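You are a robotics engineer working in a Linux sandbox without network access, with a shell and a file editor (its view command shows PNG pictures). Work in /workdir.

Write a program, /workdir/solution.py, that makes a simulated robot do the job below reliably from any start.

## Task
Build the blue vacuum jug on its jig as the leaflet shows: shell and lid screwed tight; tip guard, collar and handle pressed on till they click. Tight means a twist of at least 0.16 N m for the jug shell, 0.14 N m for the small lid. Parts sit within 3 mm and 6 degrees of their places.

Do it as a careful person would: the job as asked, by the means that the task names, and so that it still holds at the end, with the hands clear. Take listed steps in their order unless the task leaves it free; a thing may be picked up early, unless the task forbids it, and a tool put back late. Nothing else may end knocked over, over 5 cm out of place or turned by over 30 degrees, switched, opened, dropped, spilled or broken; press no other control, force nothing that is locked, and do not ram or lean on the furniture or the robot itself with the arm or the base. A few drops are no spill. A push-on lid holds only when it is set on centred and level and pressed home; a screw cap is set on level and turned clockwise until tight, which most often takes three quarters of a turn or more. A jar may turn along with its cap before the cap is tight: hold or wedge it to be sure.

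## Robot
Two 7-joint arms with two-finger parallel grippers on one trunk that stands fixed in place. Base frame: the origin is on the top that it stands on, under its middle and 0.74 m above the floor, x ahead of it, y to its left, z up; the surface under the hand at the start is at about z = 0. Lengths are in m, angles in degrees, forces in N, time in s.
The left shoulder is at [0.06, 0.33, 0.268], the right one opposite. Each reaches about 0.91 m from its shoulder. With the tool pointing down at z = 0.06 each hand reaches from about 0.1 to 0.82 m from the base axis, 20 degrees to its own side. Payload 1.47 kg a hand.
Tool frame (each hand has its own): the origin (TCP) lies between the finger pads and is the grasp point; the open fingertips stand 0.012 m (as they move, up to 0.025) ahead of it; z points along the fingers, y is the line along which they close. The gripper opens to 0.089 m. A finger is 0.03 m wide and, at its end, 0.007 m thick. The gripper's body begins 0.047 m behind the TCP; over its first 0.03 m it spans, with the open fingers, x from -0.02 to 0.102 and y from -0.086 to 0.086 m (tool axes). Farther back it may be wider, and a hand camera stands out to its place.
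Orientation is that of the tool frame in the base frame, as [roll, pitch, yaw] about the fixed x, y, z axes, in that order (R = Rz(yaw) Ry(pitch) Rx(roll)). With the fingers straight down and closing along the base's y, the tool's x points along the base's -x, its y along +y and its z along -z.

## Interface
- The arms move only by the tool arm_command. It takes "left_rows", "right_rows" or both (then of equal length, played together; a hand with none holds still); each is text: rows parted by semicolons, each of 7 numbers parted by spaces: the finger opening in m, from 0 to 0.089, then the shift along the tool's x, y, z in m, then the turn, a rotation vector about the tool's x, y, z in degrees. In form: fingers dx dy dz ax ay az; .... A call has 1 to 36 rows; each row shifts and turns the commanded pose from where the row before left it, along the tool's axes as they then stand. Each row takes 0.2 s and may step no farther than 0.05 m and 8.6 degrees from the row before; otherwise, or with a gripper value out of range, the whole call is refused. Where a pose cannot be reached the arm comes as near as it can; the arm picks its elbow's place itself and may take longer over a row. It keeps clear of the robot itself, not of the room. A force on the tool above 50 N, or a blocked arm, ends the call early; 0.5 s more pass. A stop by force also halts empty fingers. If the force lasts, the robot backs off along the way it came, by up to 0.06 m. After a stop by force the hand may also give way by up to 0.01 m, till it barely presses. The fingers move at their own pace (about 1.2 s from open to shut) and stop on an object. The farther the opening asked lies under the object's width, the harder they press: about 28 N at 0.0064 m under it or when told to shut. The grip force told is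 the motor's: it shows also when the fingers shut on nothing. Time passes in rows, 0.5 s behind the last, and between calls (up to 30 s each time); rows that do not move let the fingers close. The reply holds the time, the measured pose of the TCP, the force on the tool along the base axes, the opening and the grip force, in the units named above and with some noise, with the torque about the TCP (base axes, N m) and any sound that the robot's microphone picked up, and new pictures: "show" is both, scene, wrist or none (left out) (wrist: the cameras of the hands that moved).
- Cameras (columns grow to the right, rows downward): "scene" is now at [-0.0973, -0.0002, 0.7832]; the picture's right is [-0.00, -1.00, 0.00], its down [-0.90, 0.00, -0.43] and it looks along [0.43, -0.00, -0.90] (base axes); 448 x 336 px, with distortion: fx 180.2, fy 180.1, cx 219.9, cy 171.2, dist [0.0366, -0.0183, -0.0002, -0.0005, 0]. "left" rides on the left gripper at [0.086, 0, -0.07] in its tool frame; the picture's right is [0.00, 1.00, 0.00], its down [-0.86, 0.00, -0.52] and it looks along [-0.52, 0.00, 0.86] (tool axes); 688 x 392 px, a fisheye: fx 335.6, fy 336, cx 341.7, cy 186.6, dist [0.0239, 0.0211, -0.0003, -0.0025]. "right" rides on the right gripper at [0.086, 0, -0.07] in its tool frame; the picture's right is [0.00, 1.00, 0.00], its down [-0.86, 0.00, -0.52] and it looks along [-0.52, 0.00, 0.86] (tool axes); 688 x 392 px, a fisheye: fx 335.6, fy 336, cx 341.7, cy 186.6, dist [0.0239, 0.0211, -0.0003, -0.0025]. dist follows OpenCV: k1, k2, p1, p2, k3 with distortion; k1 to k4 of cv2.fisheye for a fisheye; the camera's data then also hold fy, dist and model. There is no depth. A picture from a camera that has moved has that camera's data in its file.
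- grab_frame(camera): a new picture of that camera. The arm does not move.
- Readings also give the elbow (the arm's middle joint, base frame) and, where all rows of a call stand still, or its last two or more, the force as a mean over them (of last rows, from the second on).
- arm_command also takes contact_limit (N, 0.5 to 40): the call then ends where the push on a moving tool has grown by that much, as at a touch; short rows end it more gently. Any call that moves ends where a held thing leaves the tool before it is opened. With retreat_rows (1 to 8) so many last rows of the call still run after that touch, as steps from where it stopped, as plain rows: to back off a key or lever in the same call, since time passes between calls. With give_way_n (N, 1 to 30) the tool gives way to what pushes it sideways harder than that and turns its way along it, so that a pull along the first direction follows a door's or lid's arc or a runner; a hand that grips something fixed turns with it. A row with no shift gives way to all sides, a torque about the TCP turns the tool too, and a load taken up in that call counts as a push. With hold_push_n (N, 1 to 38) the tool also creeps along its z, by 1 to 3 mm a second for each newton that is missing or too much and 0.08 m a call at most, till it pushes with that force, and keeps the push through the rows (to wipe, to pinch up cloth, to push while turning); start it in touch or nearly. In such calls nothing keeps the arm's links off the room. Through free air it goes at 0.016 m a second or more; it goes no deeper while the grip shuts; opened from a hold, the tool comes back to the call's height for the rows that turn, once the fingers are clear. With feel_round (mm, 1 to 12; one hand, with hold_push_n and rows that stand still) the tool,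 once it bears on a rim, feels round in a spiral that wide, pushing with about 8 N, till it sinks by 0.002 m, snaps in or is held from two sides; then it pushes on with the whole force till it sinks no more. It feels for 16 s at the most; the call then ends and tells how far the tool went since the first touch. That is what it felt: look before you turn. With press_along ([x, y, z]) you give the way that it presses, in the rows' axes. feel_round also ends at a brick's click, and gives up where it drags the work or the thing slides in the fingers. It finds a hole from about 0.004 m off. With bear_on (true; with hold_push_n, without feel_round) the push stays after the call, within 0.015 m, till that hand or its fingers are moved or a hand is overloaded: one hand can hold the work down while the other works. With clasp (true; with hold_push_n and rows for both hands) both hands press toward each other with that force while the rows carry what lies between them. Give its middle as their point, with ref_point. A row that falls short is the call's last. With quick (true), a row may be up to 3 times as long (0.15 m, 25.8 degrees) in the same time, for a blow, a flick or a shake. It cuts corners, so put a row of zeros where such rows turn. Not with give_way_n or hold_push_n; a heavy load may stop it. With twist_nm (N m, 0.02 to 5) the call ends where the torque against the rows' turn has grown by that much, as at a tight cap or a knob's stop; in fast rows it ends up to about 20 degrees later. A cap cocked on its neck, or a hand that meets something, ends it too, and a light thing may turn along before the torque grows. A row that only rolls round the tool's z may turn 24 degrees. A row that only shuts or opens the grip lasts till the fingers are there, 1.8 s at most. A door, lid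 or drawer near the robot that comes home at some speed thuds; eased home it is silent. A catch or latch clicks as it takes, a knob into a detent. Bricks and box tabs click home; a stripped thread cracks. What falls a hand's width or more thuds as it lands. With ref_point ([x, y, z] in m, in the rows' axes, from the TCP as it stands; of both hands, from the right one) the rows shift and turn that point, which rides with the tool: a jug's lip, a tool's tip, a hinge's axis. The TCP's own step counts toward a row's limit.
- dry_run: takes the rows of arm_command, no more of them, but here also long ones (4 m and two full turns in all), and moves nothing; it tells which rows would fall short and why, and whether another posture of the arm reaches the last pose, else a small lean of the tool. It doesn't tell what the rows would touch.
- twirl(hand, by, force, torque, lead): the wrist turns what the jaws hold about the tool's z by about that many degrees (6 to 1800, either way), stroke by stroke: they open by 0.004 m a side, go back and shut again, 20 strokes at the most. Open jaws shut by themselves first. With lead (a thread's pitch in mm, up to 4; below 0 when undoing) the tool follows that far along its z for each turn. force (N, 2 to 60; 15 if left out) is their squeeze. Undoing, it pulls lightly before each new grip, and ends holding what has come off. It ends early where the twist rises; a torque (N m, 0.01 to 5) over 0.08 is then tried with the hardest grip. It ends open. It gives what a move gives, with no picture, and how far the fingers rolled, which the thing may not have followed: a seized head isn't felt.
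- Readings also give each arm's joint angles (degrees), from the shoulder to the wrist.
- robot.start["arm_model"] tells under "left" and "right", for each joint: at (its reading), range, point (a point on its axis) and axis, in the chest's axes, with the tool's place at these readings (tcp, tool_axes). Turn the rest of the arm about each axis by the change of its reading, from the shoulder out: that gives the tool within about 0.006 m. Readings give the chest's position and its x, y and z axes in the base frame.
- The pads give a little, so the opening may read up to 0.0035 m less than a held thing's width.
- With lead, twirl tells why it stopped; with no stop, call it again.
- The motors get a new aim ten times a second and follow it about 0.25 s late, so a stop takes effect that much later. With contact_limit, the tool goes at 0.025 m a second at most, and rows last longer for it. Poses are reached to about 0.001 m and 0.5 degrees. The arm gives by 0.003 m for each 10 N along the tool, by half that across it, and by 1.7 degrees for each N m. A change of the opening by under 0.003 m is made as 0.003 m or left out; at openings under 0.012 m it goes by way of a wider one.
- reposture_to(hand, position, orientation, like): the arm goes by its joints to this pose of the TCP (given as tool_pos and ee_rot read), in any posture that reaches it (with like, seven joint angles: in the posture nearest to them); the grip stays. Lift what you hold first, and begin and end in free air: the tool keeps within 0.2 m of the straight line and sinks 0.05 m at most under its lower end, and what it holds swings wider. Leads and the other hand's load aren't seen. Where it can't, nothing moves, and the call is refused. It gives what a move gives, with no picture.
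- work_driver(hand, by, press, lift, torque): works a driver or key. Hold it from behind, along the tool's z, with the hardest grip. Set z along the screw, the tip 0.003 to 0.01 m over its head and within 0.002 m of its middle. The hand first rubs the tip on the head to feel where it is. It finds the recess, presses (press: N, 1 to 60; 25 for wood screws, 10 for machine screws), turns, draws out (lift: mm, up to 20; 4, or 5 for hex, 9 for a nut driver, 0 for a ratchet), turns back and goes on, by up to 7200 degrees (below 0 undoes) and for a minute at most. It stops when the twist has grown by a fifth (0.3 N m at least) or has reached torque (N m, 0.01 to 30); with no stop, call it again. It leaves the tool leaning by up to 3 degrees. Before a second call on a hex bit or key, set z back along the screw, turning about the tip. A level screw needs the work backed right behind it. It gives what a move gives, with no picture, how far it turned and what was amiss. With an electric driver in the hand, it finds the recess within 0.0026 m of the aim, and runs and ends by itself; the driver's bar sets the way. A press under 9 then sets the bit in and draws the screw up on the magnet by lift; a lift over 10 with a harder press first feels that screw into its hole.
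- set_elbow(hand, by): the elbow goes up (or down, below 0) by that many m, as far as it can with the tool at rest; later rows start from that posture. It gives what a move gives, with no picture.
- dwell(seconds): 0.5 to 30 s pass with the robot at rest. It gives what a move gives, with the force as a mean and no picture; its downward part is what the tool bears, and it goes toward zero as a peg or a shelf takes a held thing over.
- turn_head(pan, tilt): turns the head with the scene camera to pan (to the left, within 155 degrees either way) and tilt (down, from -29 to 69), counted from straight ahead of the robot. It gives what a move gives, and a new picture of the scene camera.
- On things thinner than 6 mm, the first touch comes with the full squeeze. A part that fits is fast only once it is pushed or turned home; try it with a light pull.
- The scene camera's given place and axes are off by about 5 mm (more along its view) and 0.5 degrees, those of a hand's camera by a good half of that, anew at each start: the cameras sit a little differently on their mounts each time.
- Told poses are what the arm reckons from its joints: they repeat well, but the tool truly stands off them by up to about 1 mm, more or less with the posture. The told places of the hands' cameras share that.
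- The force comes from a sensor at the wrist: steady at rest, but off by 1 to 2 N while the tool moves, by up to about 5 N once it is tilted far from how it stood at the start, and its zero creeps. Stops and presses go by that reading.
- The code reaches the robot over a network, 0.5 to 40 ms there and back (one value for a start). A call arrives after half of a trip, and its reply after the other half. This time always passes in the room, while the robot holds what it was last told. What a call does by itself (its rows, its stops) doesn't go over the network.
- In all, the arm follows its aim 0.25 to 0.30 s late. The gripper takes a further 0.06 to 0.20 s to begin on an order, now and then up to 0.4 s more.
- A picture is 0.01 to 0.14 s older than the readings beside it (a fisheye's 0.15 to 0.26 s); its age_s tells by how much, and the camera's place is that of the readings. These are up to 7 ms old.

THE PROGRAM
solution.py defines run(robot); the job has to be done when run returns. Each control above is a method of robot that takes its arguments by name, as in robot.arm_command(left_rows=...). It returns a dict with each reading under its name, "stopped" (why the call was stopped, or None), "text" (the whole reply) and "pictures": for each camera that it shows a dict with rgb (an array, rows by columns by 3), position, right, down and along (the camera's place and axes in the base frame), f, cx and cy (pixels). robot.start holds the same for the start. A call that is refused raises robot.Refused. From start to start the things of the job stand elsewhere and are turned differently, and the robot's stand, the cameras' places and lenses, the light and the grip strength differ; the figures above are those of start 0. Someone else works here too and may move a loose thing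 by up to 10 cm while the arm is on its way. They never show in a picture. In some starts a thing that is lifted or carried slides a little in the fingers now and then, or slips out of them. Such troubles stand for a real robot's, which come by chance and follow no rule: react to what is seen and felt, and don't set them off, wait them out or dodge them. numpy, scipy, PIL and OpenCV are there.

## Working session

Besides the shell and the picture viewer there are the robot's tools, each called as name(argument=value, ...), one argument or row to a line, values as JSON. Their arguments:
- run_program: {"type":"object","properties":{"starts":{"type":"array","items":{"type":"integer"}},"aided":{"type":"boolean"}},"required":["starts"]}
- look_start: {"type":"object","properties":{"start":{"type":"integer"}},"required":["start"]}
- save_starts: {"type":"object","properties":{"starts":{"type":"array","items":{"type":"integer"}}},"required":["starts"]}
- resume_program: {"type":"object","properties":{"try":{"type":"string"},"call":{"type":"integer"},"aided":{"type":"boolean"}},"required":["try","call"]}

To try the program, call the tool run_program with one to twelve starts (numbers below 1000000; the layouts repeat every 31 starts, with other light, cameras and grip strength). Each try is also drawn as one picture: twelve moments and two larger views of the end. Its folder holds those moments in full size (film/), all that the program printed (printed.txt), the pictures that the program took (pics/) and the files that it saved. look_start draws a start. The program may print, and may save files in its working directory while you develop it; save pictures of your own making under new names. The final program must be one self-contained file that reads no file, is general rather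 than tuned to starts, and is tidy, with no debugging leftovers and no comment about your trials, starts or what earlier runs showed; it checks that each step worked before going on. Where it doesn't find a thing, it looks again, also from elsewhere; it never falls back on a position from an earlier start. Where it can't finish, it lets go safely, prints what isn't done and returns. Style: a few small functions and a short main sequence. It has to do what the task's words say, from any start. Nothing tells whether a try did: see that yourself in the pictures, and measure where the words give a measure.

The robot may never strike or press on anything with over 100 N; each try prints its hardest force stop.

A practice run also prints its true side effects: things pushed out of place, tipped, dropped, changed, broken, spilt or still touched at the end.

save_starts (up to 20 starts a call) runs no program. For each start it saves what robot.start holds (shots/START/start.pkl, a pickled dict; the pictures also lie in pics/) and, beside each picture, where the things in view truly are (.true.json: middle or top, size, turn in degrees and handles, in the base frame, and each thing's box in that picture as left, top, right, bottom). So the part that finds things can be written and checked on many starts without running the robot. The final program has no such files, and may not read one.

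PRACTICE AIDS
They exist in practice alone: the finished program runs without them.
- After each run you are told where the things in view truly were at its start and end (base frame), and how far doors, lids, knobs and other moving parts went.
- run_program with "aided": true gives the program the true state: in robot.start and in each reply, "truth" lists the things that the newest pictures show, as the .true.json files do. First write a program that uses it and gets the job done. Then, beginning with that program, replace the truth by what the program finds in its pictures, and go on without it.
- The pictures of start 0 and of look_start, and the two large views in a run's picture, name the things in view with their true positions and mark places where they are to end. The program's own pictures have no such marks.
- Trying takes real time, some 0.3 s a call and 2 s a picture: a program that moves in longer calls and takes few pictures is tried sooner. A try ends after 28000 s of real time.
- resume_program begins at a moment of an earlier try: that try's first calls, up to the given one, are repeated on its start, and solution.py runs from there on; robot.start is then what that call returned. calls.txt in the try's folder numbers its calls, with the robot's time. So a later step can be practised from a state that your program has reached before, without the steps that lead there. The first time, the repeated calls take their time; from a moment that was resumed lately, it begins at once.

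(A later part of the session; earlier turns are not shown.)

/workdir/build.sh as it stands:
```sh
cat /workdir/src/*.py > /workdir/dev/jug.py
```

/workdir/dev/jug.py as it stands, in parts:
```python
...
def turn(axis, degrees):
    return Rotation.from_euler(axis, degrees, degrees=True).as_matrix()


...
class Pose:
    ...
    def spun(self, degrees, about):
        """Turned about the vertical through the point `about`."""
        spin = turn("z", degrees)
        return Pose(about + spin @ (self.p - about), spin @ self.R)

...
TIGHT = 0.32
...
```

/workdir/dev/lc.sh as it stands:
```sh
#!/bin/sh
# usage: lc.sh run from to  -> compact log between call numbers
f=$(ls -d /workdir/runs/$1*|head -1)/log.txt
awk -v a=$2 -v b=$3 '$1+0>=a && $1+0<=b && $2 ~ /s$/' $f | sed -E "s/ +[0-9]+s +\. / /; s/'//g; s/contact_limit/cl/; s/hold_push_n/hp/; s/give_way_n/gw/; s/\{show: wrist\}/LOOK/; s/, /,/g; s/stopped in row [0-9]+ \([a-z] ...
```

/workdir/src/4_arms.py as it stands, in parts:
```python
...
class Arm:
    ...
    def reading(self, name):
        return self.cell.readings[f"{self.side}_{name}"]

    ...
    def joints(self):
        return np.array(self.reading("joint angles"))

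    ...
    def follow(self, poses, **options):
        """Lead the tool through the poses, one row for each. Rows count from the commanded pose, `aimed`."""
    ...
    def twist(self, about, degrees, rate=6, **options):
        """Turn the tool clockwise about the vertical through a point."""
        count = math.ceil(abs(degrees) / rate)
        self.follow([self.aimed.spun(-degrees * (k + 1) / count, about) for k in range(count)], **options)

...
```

```bash
cd /workdir && sh dev/lc.sh 046 233 330 230
```

```text
233 132s === STEP shell
233 134s take shell right lean 0 [-28. -19. 0. 140. 0. 59. -8.]
234 arm r 2 418.6 [0.3301,-0.3601,0.3596] [-179.9,-0.1,0.0] q-6.2 F [0.0,0.1,-0.7] M [-0.01,0.0,0.0] w 0.0636 0.0 
235 rep r 1 419.9 [0.3796,-0.5002,0.2065] [-179.8,0.0,-20.2] q-7.8 F [0.1,-0.1,-0.1] M [0.0,0.02,0.0] w 0.0636 0.0 
236 arm r 1 LOOK 420.7 [0.3798,-0.4997,0.2065] [-179.9,-0.1,-20.1] q-7.7 F [-0.1,0.1,-0.4] M [-0.01,-0.02,0.0] w 0.0636 0.1 
236 139s close_look shell True [0.85] [ 378.8 -502. 0.4] t0.0 y-120.0 | err [ 0.8 -1. 0.6] truth t0 y13.0
237 arm r 1 421.6 [0.3788,-0.5024,0.2025] [-179.9,-0.1,-20.1] q-8.0 F [-0.1,-0.4,-0.8] M [0.06,-0.02,0.01] w 0.0636 0.0 
238 arm r 6 {cl: 8} 424.3 [0.3786,-0.5014,0.1494] [-179.9,-0.1,-20.1] q-8.0 F [0.3,-0.2,-0.4] M [0.04,0.04,0.0] w 0.0636 0.0 
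239 arm r 1 425.1 [0.3787,-0.5013,0.1466] [-179.9,-0.1,-20.1] q-8.0 F [-0.2,-0.5,-0.6] M [0.08,-0.04,0.0] w 0.0636 0.0 
240 arm r 1 425.8 [0.3788,-0.5026,0.147] [-179.9,-0.2,-20.1] q-8.1 F [-0.2,-0.6,-0.6] M [0.09,-0.03,0.01] w 0.0636 0.0 
241 arm r 1 LOOK 426.6 [0.3788,-0.5025,0.1469] [-179.9,-0.1,-20.1] q-8.1 F [-0.1,-0.6,-0.6] M [0.1,-0.03,0.0] w 0.0636 0.0 
241 144s close_look shell True [0.77] [ 379.1 -501.9 0.8] t0.0 y-120.0 | err [ 1.1 -0.9 1. ] truth t0 y13.0
242 arm r 1 427.5 [0.3786,-0.5014,0.1467] [-179.9,-0.1,-20.1] q-8.0 F [-0.4,-0.3,-0.7] M [0.06,-0.07,0.0] w 0.0636 0.1 
243 arm r 2 429.3 [0.3793,-0.5016,0.1477] [-180.0,-0.2,-20.1] q-7.9 F [0.3,-0.9,1.2] M [0.11,-0.07,-0.02] w 0.05 17.1 
244 arm r 4 430.7 [0.3788,-0.5018,0.1636] [-180.0,-0.2,-20.1] q-8.0 F [-0.1,-0.1,-1.3] M [0.02,-0.02,0.01] w 0.05 17.4 
245 arm r 4 432.0 [0.3789,-0.5019,0.2074] [-180.0,-0.2,-20.1] q-7.8 F [0.2,0.0,-1.7] M [0.02,0.03,0.0] w 0.05 16.4 
246 rep r 1 433.3 [0.3791,-0.4318,0.2588] [-179.9,-0.2,-20.1] q3.1 F [0.1,-0.2,-1.3] M [0.03,0.01,0.0] w 0.05 16.8 
247 rep r 1 435.4 [0.2803,0.0114,0.3524] [-180.0,0.0,70.3] q-13.4 F [0.6,0.1,-1.3] M [0.04,0.07,-0.01] w 0.05 16.9 
248 arm r 3 {cl: 6} 437.0 [0.2808,0.0103,0.3276] [-180.0,0.0,70.3] q-13.6 F [-0.1,-0.2,-1.0] M [0.03,-0.01,0.0] w 0.05 16.4 
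249 arm r 1 LOOK 437.7 [0.281,0.0102,0.3273] [-180.0,0.0,70.3] q-13.6 F [-0.2,-0.1,-0.9] M [0.03,-0.03,0.0] w 0.05 16.5 
249 159s refit shell [0.61] moved [-0. -0. 0.2] [ 0. -0.1 0. ] | err [0.9 0.1 1.4] truth t0 y104.0
249 159s line_up [1.0] [280.7 9.1 24. ] t0.0 y-29.8 shift [-0.1 -1.1 0. ]
250 arm r 1 438.6 [0.2812,0.0092,0.3194] [-180.0,0.0,70.3] q-13.7 F [0.0,-0.3,-0.9] M [0.04,0.0,-0.01] w 0.05 16.6 
251 arm r 14 {cl: 6} 444.5 [0.281,0.0093,0.187] [-180.0,0.1,70.3] q-13.8 F [0.1,-0.4,-0.9] M [0.07,0.02,0.0] w 0.05 17.1 
252 arm r 1 LOOK 445.3 [0.2808,0.0095,0.1876] [-180.0,0.0,70.3] q-13.8 F [0.2,-0.4,-0.8] M [0.05,0.02,0.01] w 0.05 16.6 
252 171s refit shell [0.59] moved [0.2 0. 0.1] [-0. 0.1 -0. ] | err [0.8 0.5 0.6] truth t0 y104.0
252 171s line_up [1.0] [280.9 10.1 24. ] t0.0 y-29.8 shift [0.3 1. 0. ]
253 arm r 1 446.2 [0.2811,0.0106,0.1805] [-180.0,0.0,70.3] q-13.7 F [-0.1,-0.5,-1.3] M [0.08,-0.02,0.01] w 0.05 16.6 
254 arm r 3 {cl: 4} 447.2 [0.2812,0.0109,0.1774] [179.9,-0.1,70.3] q-13.6 F [0.0,-0.3,-0.5] M [0.08,-0.05,0.0] w 0.05 16.5 ["TOUCH
254 178s lower 1.2
255 arm r 21 {hp: 5,twist_nm: 0.1} 453.2 [0.2815,0.0107,0.1762] [179.8,-0.1,-53.4] q108.4 F [-1.7,-2.0,4.2] M [-0.01,0.01,0.03] w 0.05 16.1 
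256 arm r 8 {hp: 1,gw: 1} 455.4 [0.2807,0.0095,0.176] [-180.0,-0.1,-53.4] q108.4 F [-0.5,-0.4,0.1] M [-0.03,0.0,0.0] w 0.05 16.7 
257 arm r 2 456.7 [0.2807,0.0095,0.176] [-180.0,-0.1,-53.4] q108.4 F [0.1,0.2,0.0] M [-0.02,0.01,0.0] w 0.0596 0.0 
258 arm r 2 457.7 [0.2803,0.0094,0.1995] [-180.0,-0.1,-53.4] q108.1 F [-0.5,-0.7,-0.7] M [0.1,-0.07,-0.01] w 0.0596 0.0 
259 arm r 12 460.6 [0.2814,0.0099,0.1997] [179.6,-0.1,126.8] q-70.0 F [0.1,0.0,-0.3] M [0.01,0.0,0.01] w 0.0596 0.1 
260 arm r 2 461.6 [0.2807,0.0105,0.1753] [179.7,-0.1,126.5] q-69.7 F [-0.2,-0.2,-0.8] M [0.03,-0.04,0.0] w 0.0596 0.1 
261 arm r 2 463.4 [0.2806,0.0103,0.1751] [179.7,-0.1,126.5] q-69.7 F [0.0,-0.1,-0.9] M [0.03,0.01,0.0] w 0.05 15.9 
262 arm r 30 {hp: 5,twist_nm: 0.1} 470.8 [0.2813,0.0102,0.1736] [179.9,0.0,-52.9] q107.4 F [-1.7,-2.8,5.9] M [-0.08,0.04,0.04] w 0.05 16.9 
263 arm r 8 {hp: 1,gw: 1} 472.9 [0.2806,0.0095,0.1734] [-179.9,0.0,-53.3] q107.8 F [-0.1,0.0,-0.1] M [0.04,-0.06,0.02] w 0.05 15.9 
264 arm r 2 474.3 [0.2806,0.0095,0.1734] [-179.9,0.0,-53.3] q107.8 F [-0.3,0.1,-0.4] M [0.01,-0.04,0.0] w 0.0596 0.0 
265 arm r 2 475.2 [0.2804,0.0093,0.197] [-179.9,0.1,-53.4] q107.3 F [-0.3,-0.3,-0.5] M [0.04,-0.05,0.0] w 0.0596 0.1 
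266 arm r 12 478.2 [0.2809,0.0096,0.1971] [179.8,0.0,126.9] q-70.6 F [-0.4,-0.1,-0.3] M [0.01,-0.06,0.0] w 0.0596 0.2 
267 arm r 2 479.1 [0.2807,0.0099,0.1726] [179.8,0.1,126.7] q-70.2 F [0.1,-0.3,-0.2] M [0.04,0.02,0.0] w 0.0596 0.1 
268 arm r 1 479.9 [0.2809,0.0099,0.1743] [179.8,0.0,126.6] q-70.2 F [-0.3,-0.5,-0.4] M [0.08,-0.04,-0.01] w 0.0596 0.0 
269 arm r 2 481.9 [0.2809,0.0099,0.1744] [179.8,0.0,126.6] q-70.2 F [-0.2,-0.5,-0.2] M [0.08,-0.04,0.0] w 0.05 16.5 
270 arm r 30 {hp: 5,twist_nm: 0.1} 490.6 [0.281,0.0104,0.1726] [-180.0,0.0,-53.4] q107.5 F [-1.6,-0.2,4.1] M [-0.11,0.07,-0.03] w 0.05 16.5 
271 arm r 8 {hp: 1,gw: 1} 492.8 [0.2806,0.0094,0.1725] [-179.9,0.1,-53.3] q107.3 F [0.2,0.9,0.4] M [0.01,0.04,0.02] w 0.05 17.0 
272 arm r 2 493.9 [0.2807,0.0095,0.1724] [-179.9,0.1,-53.4] q107.3 F [0.3,-0.2,-0.3] M [0.04,0.04,0.0] w 0.0596 0.1 
273 arm r 2 494.9 [0.2799,0.0096,0.1965] [-179.9,0.1,-53.4] q106.9 F [-0.5,-0.4,-0.6] M [0.06,-0.08,0.0] w 0.0596 0.1 
274 arm r 12 497.8 [0.2808,0.0097,0.1963] [179.8,0.1,126.6] q-70.7 F [0.2,-0.1,0.2] M [0.02,0.01,-0.01] w 0.0596 0.0 
275 arm r 2 498.8 [0.2808,0.0104,0.1716] [179.8,0.1,126.4] q-70.2 F [-0.4,-0.4,0.2] M [0.08,-0.08,-0.01] w 0.0596 0.1 
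276 arm r 2 500.6 [0.2805,0.0101,0.1712] [179.8,0.1,126.4] q-70.1 F [-0.6,-0.7,0.1] M [0.09,-0.08,0.0] w 0.05 16.3 
277 arm r 30 {hp: 5,twist_nm: 0.1} 503.2 [0.281,0.0109,0.171] [179.8,0.1,87.5] q-31.6 F [0.0,-0.5,0.1] M [0.01,-0.06,-0.01] w 0.05 16.5 [the torque grew by the amount asked
278 arm r 8 {hp: 1,gw: 1} 505.3 [0.2811,0.0109,0.171] [179.8,0.0,87.5] q-31.6 F [-0.1,-0.4,0.1] M [0.04,-0.05,-0.01] w 0.05 16.4 
279 arm r 2 506.7 [0.2811,0.0109,0.171] [179.8,0.1,87.5] q-31.6 F [-0.1,-0.1,-0.2] M [0.01,-0.03,0.0] w 0.0596 0.1 
280 arm r 2 507.6 [0.2804,0.0101,0.1947] [179.8,0.0,87.4] q-31.9 F [-0.1,0.1,-0.2] M [-0.01,-0.02,0.0] w 0.0596 0.1 
281 arm r 12 511.4 [0.2808,0.0105,0.1942] [179.8,0.1,-92.8] q-175.3 F [0.0,-0.2,0.1] M [0.04,-0.03,0.0] w 0.0596 0.1 
282 arm r 2 512.3 [0.2804,0.0101,0.1708] [179.8,0.2,-92.9] q-172.4 F [0.2,-0.5,0.3] M [0.07,0.02,0.0] w 0.0596 0.1 
283 arm r 1 513.1 [0.2804,0.0097,0.1718] [179.9,0.2,-92.9] q-172.4 F [0.3,-0.2,-0.3] M [0.04,0.04,0.0] w 0.0596 0.0 
284 arm r 2 514.9 [0.2808,0.0097,0.1718] [179.8,0.2,-93.0] q-172.4 F [0.6,-0.3,-0.2] M [0.05,0.03,-0.01] w 0.05 16.8 
285 arm r 30 {hp: 5,twist_nm: 0.1} 516.0 [0.2806,0.0096,0.1718] [179.8,0.1,-98.3] q-167.9 F [0.1,-0.8,0.3] M [0.06,-0.09,-0.01] w 0.05 16.5 [the torque grew by the amount asked
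286 arm r 8 {hp: 1,gw: 1} 518.1 [0.2807,0.0095,0.1717] [179.7,0.1,-98.4] q-167.9 F [-0.5,-1.5,2.3] M [0.05,-0.04,0.0] w 0.05 16.3 
287 arm r 2 519.2 [0.2807,0.0094,0.1708] [179.7,0.1,-98.4] q-167.9 F [-0.3,0.0,-0.5] M [0.01,-0.05,0.0] w 0.0596 0.0 
288 arm r 2 520.2 [0.2804,0.0089,0.1949] [179.8,0.2,-98.4] q-168.7 F [0.0,0.0,-0.3] M [0.01,-0.02,0.0] w 0.0596 0.2 
289 arm r 12 521.6 [0.2806,0.0092,0.1946] [179.6,0.4,-69.3] q-175.2 F [0.2,-0.5,0.3] M [0.07,0.01,0.0] w 0.0596 0.0 
290 arm r 2 522.5 [0.2796,0.0088,0.1827] [179.8,0.1,-69.2] q-175.5 F [0.0,-0.1,0.0] M [0.01,0.0,0.0] w 0.0596 0.1 
290 379s PRINT shell: the right hand did not get there (it fell short)
291 arm r 3 523.7 [0.2793,0.0087,0.1948] [179.8,0.0,-69.1] q-175.4 F [0.0,-0.4,-0.3] M [0.06,-0.01,0.0] w 0.0596 0.0 
292 arm r 3 524.8 [0.2797,0.0088,0.2404] [179.8,0.1,-69.1] q-175.3 F [0.0,0.4,-0.2] M [-0.05,-0.01,-0.01] w 0.0596 0.1 
293 rep r 1 529.4 [0.3301,-0.3605,0.36] [-179.8,0.1,0.0] q-6.2 F [-0.4,-0.1,-0.5] M [0.02,-0.07,0.0] w 0.0596 0.1 
294 rep r 1 533.2 [0.3383,-0.3399,0.3464] [179.7,-30.8,-179.8] q150.6 F [-0.3,0.1,-1.2] M [-0.01,0.05,0.01] w 0.0596 0.1 
295 arm r 1 LOOK 534.0 [0.3381,-0.34,0.3463] [179.7,-30.7,-179.7] q150.5 F [-0.3,0.1,-1.2] M [-0.01,0.06,0.01] w 0.0596 0.0 
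296 rep r 1 536.0 [0.2378,-0.4797,0.3456] [180.0,-31.3,179.9] q153.0 F [-0.2,0.4,-0.8] M [-0.04,0.03,0.03] w 0.0596 0.0 
297 arm r 1 LOOK 536.7 [0.2379,-0.4797,0.3456] [-179.9,-31.2,179.8] q152.9 F [-0.3,0.4,-0.8] M [-0.04,0.02,0.02] w 0.0596 0.0 
297 394s find shell n=2 None [(0.59,0.0),(0.51,0.0)]
298 rep r 1 542.6 [0.5127,-0.4394,0.3456] [179.7,-31.1,0.1] q-23.3 F [0.8,0.0,0.4] M [0.01,0.13,0.0] w 0.0596 0.1 
299 arm r 1 LOOK 543.3 [0.5125,-0.4396,0.3456] [179.8,-31.1,0.0] q-23.2 F [0.8,-0.3,0.5] M [0.04,0.14,0.02] w 0.0596 0.0 
299 402s find shell n=3 None [(0.59,0.45),(0.51,0.47)]
300 rep r 1 546.6 [0.4321,-0.3401,0.3462] [-179.9,-31.1,-0.3] q-2.4 F [0.4,-0.3,0.8] M [0.06,0.1,0.02] w 0.0596 0.1 
301 arm r 1 LOOK 547.3 [0.4321,-0.3401,0.3462] [-179.8,-30.9,-0.3] q-2.6 F [0.4,-0.5,0.8] M [0.07,0.11,0.05] w 0.0596 0.2 
301 408s find shell n=4 None [(0.59,0.31),(0.51,0.32)]
302 rep r 1 552.2 [0.2627,-0.1001,0.3464] [179.8,-31.1,-0.1] q76.1 F [1.1,0.0,0.7] M [0.0,0.19,0.0] w 0.0596 0.1 
303 arm r 1 LOOK 553.0 [0.263,-0.1002,0.3463] [179.8,-31.0,0.0] q76.0 F [1.1,-0.1,0.8] M [0.02,0.21,0.0] w 0.0596 0.0 
303 416s find shell n=5 None [(0.59,0.17),(0.51,0.18)]
304 rep r 1 557.6 [0.1321,-0.1401,0.3458] [-179.9,-31.0,0.2] q100.7 F [1.0,-0.4,0.4] M [0.06,0.16,0.03] w 0.0596 0.0 
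305 arm r 1 LOOK 558.4 [0.1324,-0.14,0.3458] [179.9,-30.8,0.2] q100.6 F [0.7,-0.3,0.5] M [0.04,0.12,0.02] w 0.0596 0.1 
305 425s find shell n=6 None [(0.59,0.15),(0.51,0.16)]
306 rep r 1 565.1 [0.3299,-0.3607,0.3607] [-180.0,-0.1,0.2] q-6.3 F [0.1,0.0,0.0] M [0.0,0.01,0.0] w 0.0596 0.1 
307 rep l 1 568.1 [0.383,0.0006,0.3455] [-179.8,-30.9,0.0] q68.0 F [-0.3,0.0,0.2] M [-0.05,0.01,-0.01] w 0.0472 0.1 
308 arm l 1 LOOK 569.7 [0.3829,0.0005,0.3455] [-179.8,-30.9,0.0] q68.0 F [-0.3,0.0,0.2] M [-0.05,-0.01,-0.01] w 0.0472 0.0 
308 439s find shell n=7 None [(0.59,0.12),(0.51,0.17)]
309 rep l 1 575.6 [0.2621,0.1002,0.3454] [-180.0,-31.0,-0.2] q75.9 F [-0.2,0.0,0.5] M [-0.04,0.04,-0.01] w 0.0472 0.0 
310 arm l 1 LOOK 576.3 [0.2622,0.0999,0.3458] [-179.8,-30.9,-0.2] q75.8 F [-0.2,0.0,0.5] M [-0.04,0.03,-0.01] w 0.0472 0.0 
310 449s find shell n=8 None [(0.59,0.11),(0.51,0.14)]
311 rep l 1 586.5 [0.2074,0.1199,0.3458] [-179.9,-31.0,179.8] q-142.0 F [0.1,0.7,-0.6] M [-0.06,0.05,0.03] w 0.0472 0.1 
312 arm l 1 LOOK 587.2 [0.2073,0.1199,0.3457] [-179.9,-31.0,179.9] q-141.9 F [0.2,0.7,-0.6] M [-0.05,0.06,0.03] w 0.0472 0.0 
312 464s find shell n=9 None [(0.59,0.09),(0.51,0.12)]
313 rep l 1 596.3 [0.4322,0.3607,0.3457] [-179.9,-31.1,0.1] q-7.8 F [-0.2,0.3,0.2] M [-0.09,0.01,-0.03] w 0.0472 0.1 
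314 arm l 1 LOOK 597.0 [0.4323,0.3602,0.3456] [-179.9,-31.1,0.0] q-7.8 F [-0.2,0.1,0.3] M [-0.07,0.01,-0.02] w 0.0472 0.1 
314 478s find shell n=10 None [(0.59,0.09),(0.51,0.12)]
315 rep l 1 606.8 [0.3377,0.3802,0.346] [179.9,-31.1,-179.8] q147.8 F [0.5,0.6,-0.2] M [-0.04,0.07,0.01] w 0.0472 0.1 
316 arm l 1 LOOK 607.6 [0.3376,0.3802,0.3456] [179.9,-31.1,-179.9] q147.7 F [0.3,0.5,-0.3] M [-0.03,0.05,0.01] w 0.0472 0.1 
316 492s find shell n=11 None [(0.59,0.08),(0.51,0.11)]
317 rep l 1 618.4 [0.5124,0.4401,0.3458] [179.8,-31.0,0.3] q-23.9 F [-0.2,0.2,0.7] M [-0.06,0.05,-0.01] w 0.0472 0.0 
318 arm l 1 LOOK 619.2 [0.5124,0.4401,0.3458] [179.8,-31.0,0.3] q-23.9 F [-0.4,0.1,0.7] M [-0.06,0.02,-0.01] w 0.0472 0.0 
318 508s find shell n=12 None [(0.59,0.08),(0.51,0.11)]
319 rep l 1 630.5 [0.2374,0.4798,0.3458] [-180.0,-31.0,179.9] q152.4 F [0.0,0.7,-0.1] M [-0.05,0.0,0.03] w 0.0472 0.1 
320 arm l 1 LOOK 631.3 [0.2376,0.4799,0.346] [-179.9,-31.1,179.9] q152.4 F [0.3,0.9,0.0] M [-0.07,0.02,0.04] w 0.0472 0.0 
320 525s find shell n=13 None [(0.59,0.08),(0.51,0.1)]
321 rep l 1 641.0 [0.3973,0.4998,0.3458] [-179.9,-31.1,179.8] q159.2 F [-0.1,0.6,-0.5] M [-0.04,0.02,0.03] w 0.0472 0.1 
322 arm l 1 LOOK 642.5 [0.398,0.4999,0.3461] [-179.9,-31.0,179.8] q159.2 F [0.3,1.0,-0.3] M [-0.09,0.04,0.05] w 0.0472 0.1 
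322 541s find shell n=14 None [(0.59,0.08),(0.51,0.1)]
323 rep l 1 654.3 [0.3296,0.3599,0.36] [-179.9,-0.1,0.1] q-5.9 F [-0.1,0.6,0.0] M [-0.09,-0.01,-0.01] w 0.0472 0.0 
323 550s PRINT giving up: not found: shell
323 550s PRINT not done: shell,trim ring,collar,handle,strainer,lid
323 550s END
```

```bash
cd /workdir; ls runs | tr '\n' ' '; grep -h "torque grew" -r runs/046*/log.txt | head -3 | cut -c200-; grep -l "twist" runs/*/calls.txt
```

```text
002_start1 004_start19 005_start26 006_start7 007_start7 008_start22 009_start10 010_start22 011_start53 012_start4 013_start4 014_start4 015_start4 016_start4 017_start4 018_start4 019_start4 020_start4 021_start4 022_start4 023_start4 024_start4 025_start4 026_start4 027_start4 028_start4 029_start4 030_start4 031_start4 032_start4 033_start4 034_start35 034_start49 034_start61 035_start36 035_start40 035_start46 035_start48 035_start52 035_start53 035_start57 036_start62 036_start64 036_start68 036_start70 036_start75 036_start90 036_start92 037_start101 037_start106 038_start101 039_start101 040_start101 041_start101 042_start101 042_start106 043_start106 044_start101 044_start106 045_start101 046_start101 nd): the torque grew by the amount asked; the commanded pose is now the measured one']
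t hand): the torque grew by the amount asked; the commanded pose is now the measured one']
```

```bash
cd /workdir && grep -l "twist" runs/*/printed.txt runs/*/log.txt 2>/dev/null; grep -h "Mz\|twist\|torque" runs/02[3-6]*/printed.txt runs/03[0-3]*/printed.txt | cut -c1-220 | head -70
```

```text
runs/026_start4/printed.txt
runs/024_start4/log.txt
runs/026_start4/log.txt
runs/032_start4/log.txt
runs/033_start4/log.txt
runs/044_start101/log.txt
runs/046_start101/log.txt
 [0.2804, 0.0102, 0.171] 43.9 F [-0.2, 0.1, -0.4] M [-0.03, -0.02, -0.01] 0.0643 0.0 ['fingers rolled: 470.0', 'strokes: 6', 'stopped: the twist at the wrist rose to the torque asked for']
1 [0.2809, 0.0094, 0.2108] -40.3 F [-0.8, 0.2, 1.0] M [0.03, -0.01, -0.06] 0.0584 27.4 ['stopped in row 7 (left hand): the torque grew by the amount asked; the commanded pose is now the measured one']
```

```bash
cd /workdir; for r in 031 032 033; do echo == $r; tail -40 runs/${r}_start4/printed.txt | cut -c1-200; done
```

```text
== 031
 [0.2807, 0.056, 0.2172] 89.2 F [-0.6, 0.7, -0.3] M [-0.09, -0.08, -0.01] 0.0149 27.5 
 [0.2809, 0.0564, 0.1985] 89.2 F [-0.4, 0.5, 0.5] M [-0.06, -0.04, -0.01] 0.0149 27.9 ["stopped in row 10 (right hand): the force on the tool changed by as much as was asked; the commanded pose now li
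([0.28, 0.067, 0.133], 1, -91.0)
 [0.2822, 0.055, 0.1986] 90.5 F [-1.8, 4.9, 6.9] M [-0.05, -0.03, -0.07] 0.0149 27.7 ['the right tool went since the first touch: [0.0011, -0.0016, 0.0006]']
([0.282, 0.067, 0.133], 1, -90.0)
([0.282, 0.066, 0.132], 3, -92.0)
[ 0.3512 -0.1023  0.0572] [0.3502, -0.1026, 0.1266] -40.0 F [-0.1, 0.4, -0.4] M [-0.05, 0.0, 0.0] 0.0408 21.9 
0.1506 [0.2801, 0.0096, 0.2078] -20.1 F [0.2, 0.5, 0.6] M [-0.05, 0.04, -0.01] 0.0408 21.7 ["stopped in row 11 (left hand): the force on the tool changed by as much as was asked; the commanded pose no
([0.28, 0.009, 0.172], 0, 111.0)
([0.279, 0.009, 0.15], 0, 105.0)
== 032
 [0.281, 0.0565, 0.1984] 89.2 F [-0.4, 0.6, 0.5] M [-0.06, -0.06, -0.01] 0.0149 27.4 ['taken']
8 [0.2813, 0.0574, 0.1979] 89.2 F [-0.9, -0.4, 7.9] M [-0.15, -0.03, -0.01] 0.0149 28.0 
14 [0.2816, 0.0585, 0.198] 89.2 F [-1.6, -0.2, 13.7] M [-0.23, -0.02, -0.01] 0.0149 28.0 
20 [0.2816, 0.0596, 0.1967] 89.2 F [-2.3, -0.9, 20.2] M [-0.42, 0.05, -0.04] 0.0149 27.5 ['heard: snap']
([0.281, 0.068, 0.132], 0, -91.0)
[ 0.3504 -0.1023  0.0614] [0.35, -0.1016, 0.1318] -40.4 F [0.2, 0.2, -0.4] M [-0.04, 0.03, -0.01] 0.0413 21.6 
0.1465 [0.2808, 0.0098, 0.2079] -20.0 F [-0.1, -0.1, 0.4] M [-0.03, -0.04, -0.01] 0.0404 16.4 ["stopped in row 12 (left hand): the force on the tool changed by as much as was asked; the commanded pose
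([0.28, 0.01, 0.15], 0, 117.0)
[ 0.2562 -0.1196  0.0379] [0.256, -0.1196, 0.1083] -93.4 F [-0.1, -0.1, -0.2] M [0.03, 0.0, -0.02] 0.0588 24.4 
0.1763 [0.2809, 0.0106, 0.2142] -60.0 F [0.3, -0.3, 0.3] M [0.06, -0.22, -0.04] 0.0588 24.2 ["stopped in row 6 (left hand): the force on the tool changed by as much as was asked; the commanded pose no
([0.28, 0.017, 0.192], 0, -89.0)
0 [0.2805, 0.0101, 0.2134] -105.1 F [-1.2, 0.4, 5.9] M [0.01, 0.06, 0.02] 0.0588 24.2 
1 [0.2804, 0.01, 0.2129] -150.3 F [-1.0, 2.2, 6.6] M [0.06, 0.08, 0.02] 0.0588 24.5 
2 [0.2803, 0.0104, 0.2125] 164.8 F [-1.0, 1.7, 7.0] M [0.38, -0.04, 0.01] 0.0588 24.4 
 [0.28, 0.0098, 0.2096] -15.3 F [-0.1, -0.3, 0.3] M [0.04, -0.01, -0.02] 0.0 21.2 ['fingers rolled: 0.0', 'strokes: 0', 'stopped: the grip shut on nothing']
([0.265, 0.078, 0.194], 24, 160.0) [ 41.8 -15.   12.6 135.4   4.5  58.9  36.4]
== 033
([0.285, 0.005, 0.191], 0, 136.0)
37.4 [0.2809, 0.0102, 0.2128] -15.4 F [0.1, 0.5, 0.2] M [0.0, 0.0, -0.01] 0.0588 27.2 
0 [0.2811, 0.0097, 0.2109] 164.8 F [-1.5, 1.5, 4.2] M [0.04, 0.03, 0.02] 0.0588 27.6 
([0.276, 0.014, 0.189], 0, -44.0)
35.8 [0.2811, 0.01, 0.2111] -15.6 F [-0.3, 0.8, 0.3] M [-0.05, -0.03, -0.02] 0.0584 27.0 
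1 [0.2809, 0.0094, 0.2108] -40.3 F [-0.8, 0.2, 1.0] M [0.03, -0.01, -0.06] 0.0584 27.4 ['stopped in row 7 (left hand): the torque grew by the amount asked; the commanded pose is now the measured one']
([0.277, 0.016, 0.188], 0, -69.0)
-42.3 0.0; -44.2 0.03; -46.2 0.03; -48.1 0.1; -50.0 0.13; -52.0 0.14; -54.0 0.15; -55.8 0.18; -57.9 0.2; -59.9 0.21; -61.8 0.21; -63.8 0.21; -65.8 0.26; -67.3 0.51; -69.0 0.77;  [0.2808, 0.0093, 0.210
([0.281, 0.017, 0.188], 0, -97.0)
```

```bash
cd /workdir && cat > dev/sub.py <<'E'
def sub(f,a,b):
    f=f if '/' in f else [p for p in __import__('glob').glob('/workdir/src/'+f+'*')][0]
    s=open(f).read(); assert s.count(a)==1,(f,a,s.count(a)); open(f,'w').write(s.replace(a,b))
E
cd dev && python - <<'E'
from sub import sub
sub('4','''        """Turn the tool clockwise about the vertical through a point."""
        count = math.ceil(abs(degrees) / rate)
        self.follow([self.aimed.spun(-degrees * (k + 1) / count, about) for k in range(count)], **options)
''','''        """Turn the tool clockwise about the vertical through a point; tells whether a torque ended the turn."""
        count = math.ceil(abs(degrees) / rate)
        poses = [self.aimed.spun(-degrees * (k + 1) / count, about) for k in range(count)]
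        return bool(self.follow(poses, **options)["stopped"])
''')
sub('6','''        arm.twist(seat.p, np.clip(110 - arm.joints[6], 12, 180), hold_push_n=5, twist_nm=0.1)
        while 0.06 < abs(arm.reading("moment")[2] - slack) < TIGHT and arm.joints[6] < 150:
''','''        stiff = arm.twist(seat.p, np.clip(110 - arm.joints[6], 12, 180), hold_push_n=5, twist_nm=0.1)
        while stiff and abs(arm.reading("moment")[2] - slack) < TIGHT and arm.joints[6] < 150:
''')
E
cd ..; sh build.sh
```

```text
(no output)
```

resume_program(
  try="045_start101",
  call=233,
  aided=true,
)

```text
start 101: the program ran to its end; ended at 874 s after 233 calls; force stops 0; side effects: none; picture: runs/047_start101/film.png
truly, at the start (base frame, m): small base cap middle [0.369, -0.106, 0.01], turned 72.0 degrees; rubber cushion middle [0.162, 0.303, 0.006], turned -57.0 degrees; glass liner middle [0.485, 0.311, 0.068], turned -117.0 degrees; neck gasket middle [0.402, 0.184, 0.006], turned -55.0 degrees; trim ring middle [0.245, -0.168, 0.002], turned -58.0 degrees; short strainer middle [0.189, -0.011, 0.021], turned 99.0 degrees; tip guard middle [0.323, 0.163, 0.006], turned -1.0 degrees; jug shell middle [0.204, 0.224, 0.043], turned 94.0 degrees; spout collar middle [0.273, -0.297, 0.018], turned -71.0 degrees; jug handle middle [0.415, -0.251, 0.064], turned 90.0 degrees; small lid middle [0.496, -0.39, 0.016], turned 126.0 degrees; leaflet middle [0.566, 0.015, 0.133], turned -89.0 degrees
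truly, at the end (base frame, m): small base cap middle [0.28, 0.01, 0.022], turned 33.0 degrees; glass liner middle [0.281, 0.01, 0.094], turned -176.0 degrees; neck gasket middle [0.281, 0.01, 0.159], turned -54.0 degrees; trim ring middle [0.292, 0.012, 0.157], turned -61.0 degrees; short strainer middle [0.189, -0.011, 0.021], turned 99.0 degrees; jug shell middle [0.28, 0.01, 0.092], turned -68.0 degrees; spout collar middle [0.297, -0.359, 0.018], turned -60.0 degrees; jug handle middle [0.415, -0.251, 0.064], turned 90.0 degrees; small lid middle [0.496, -0.39, 0.016], turned 126.0 degrees
trim ring: it stays 8 mm too high
trim ring: it stays 8 mm too high
trim ring: it stays 9 mm too high
trim ring: the left arm was stopped on its way: stopped (left hand): the held thing left the tool; the commanded pose is now the measured one
giving up: not found: trim ring
not done: trim ring, collar, handle, strainer, lid
```

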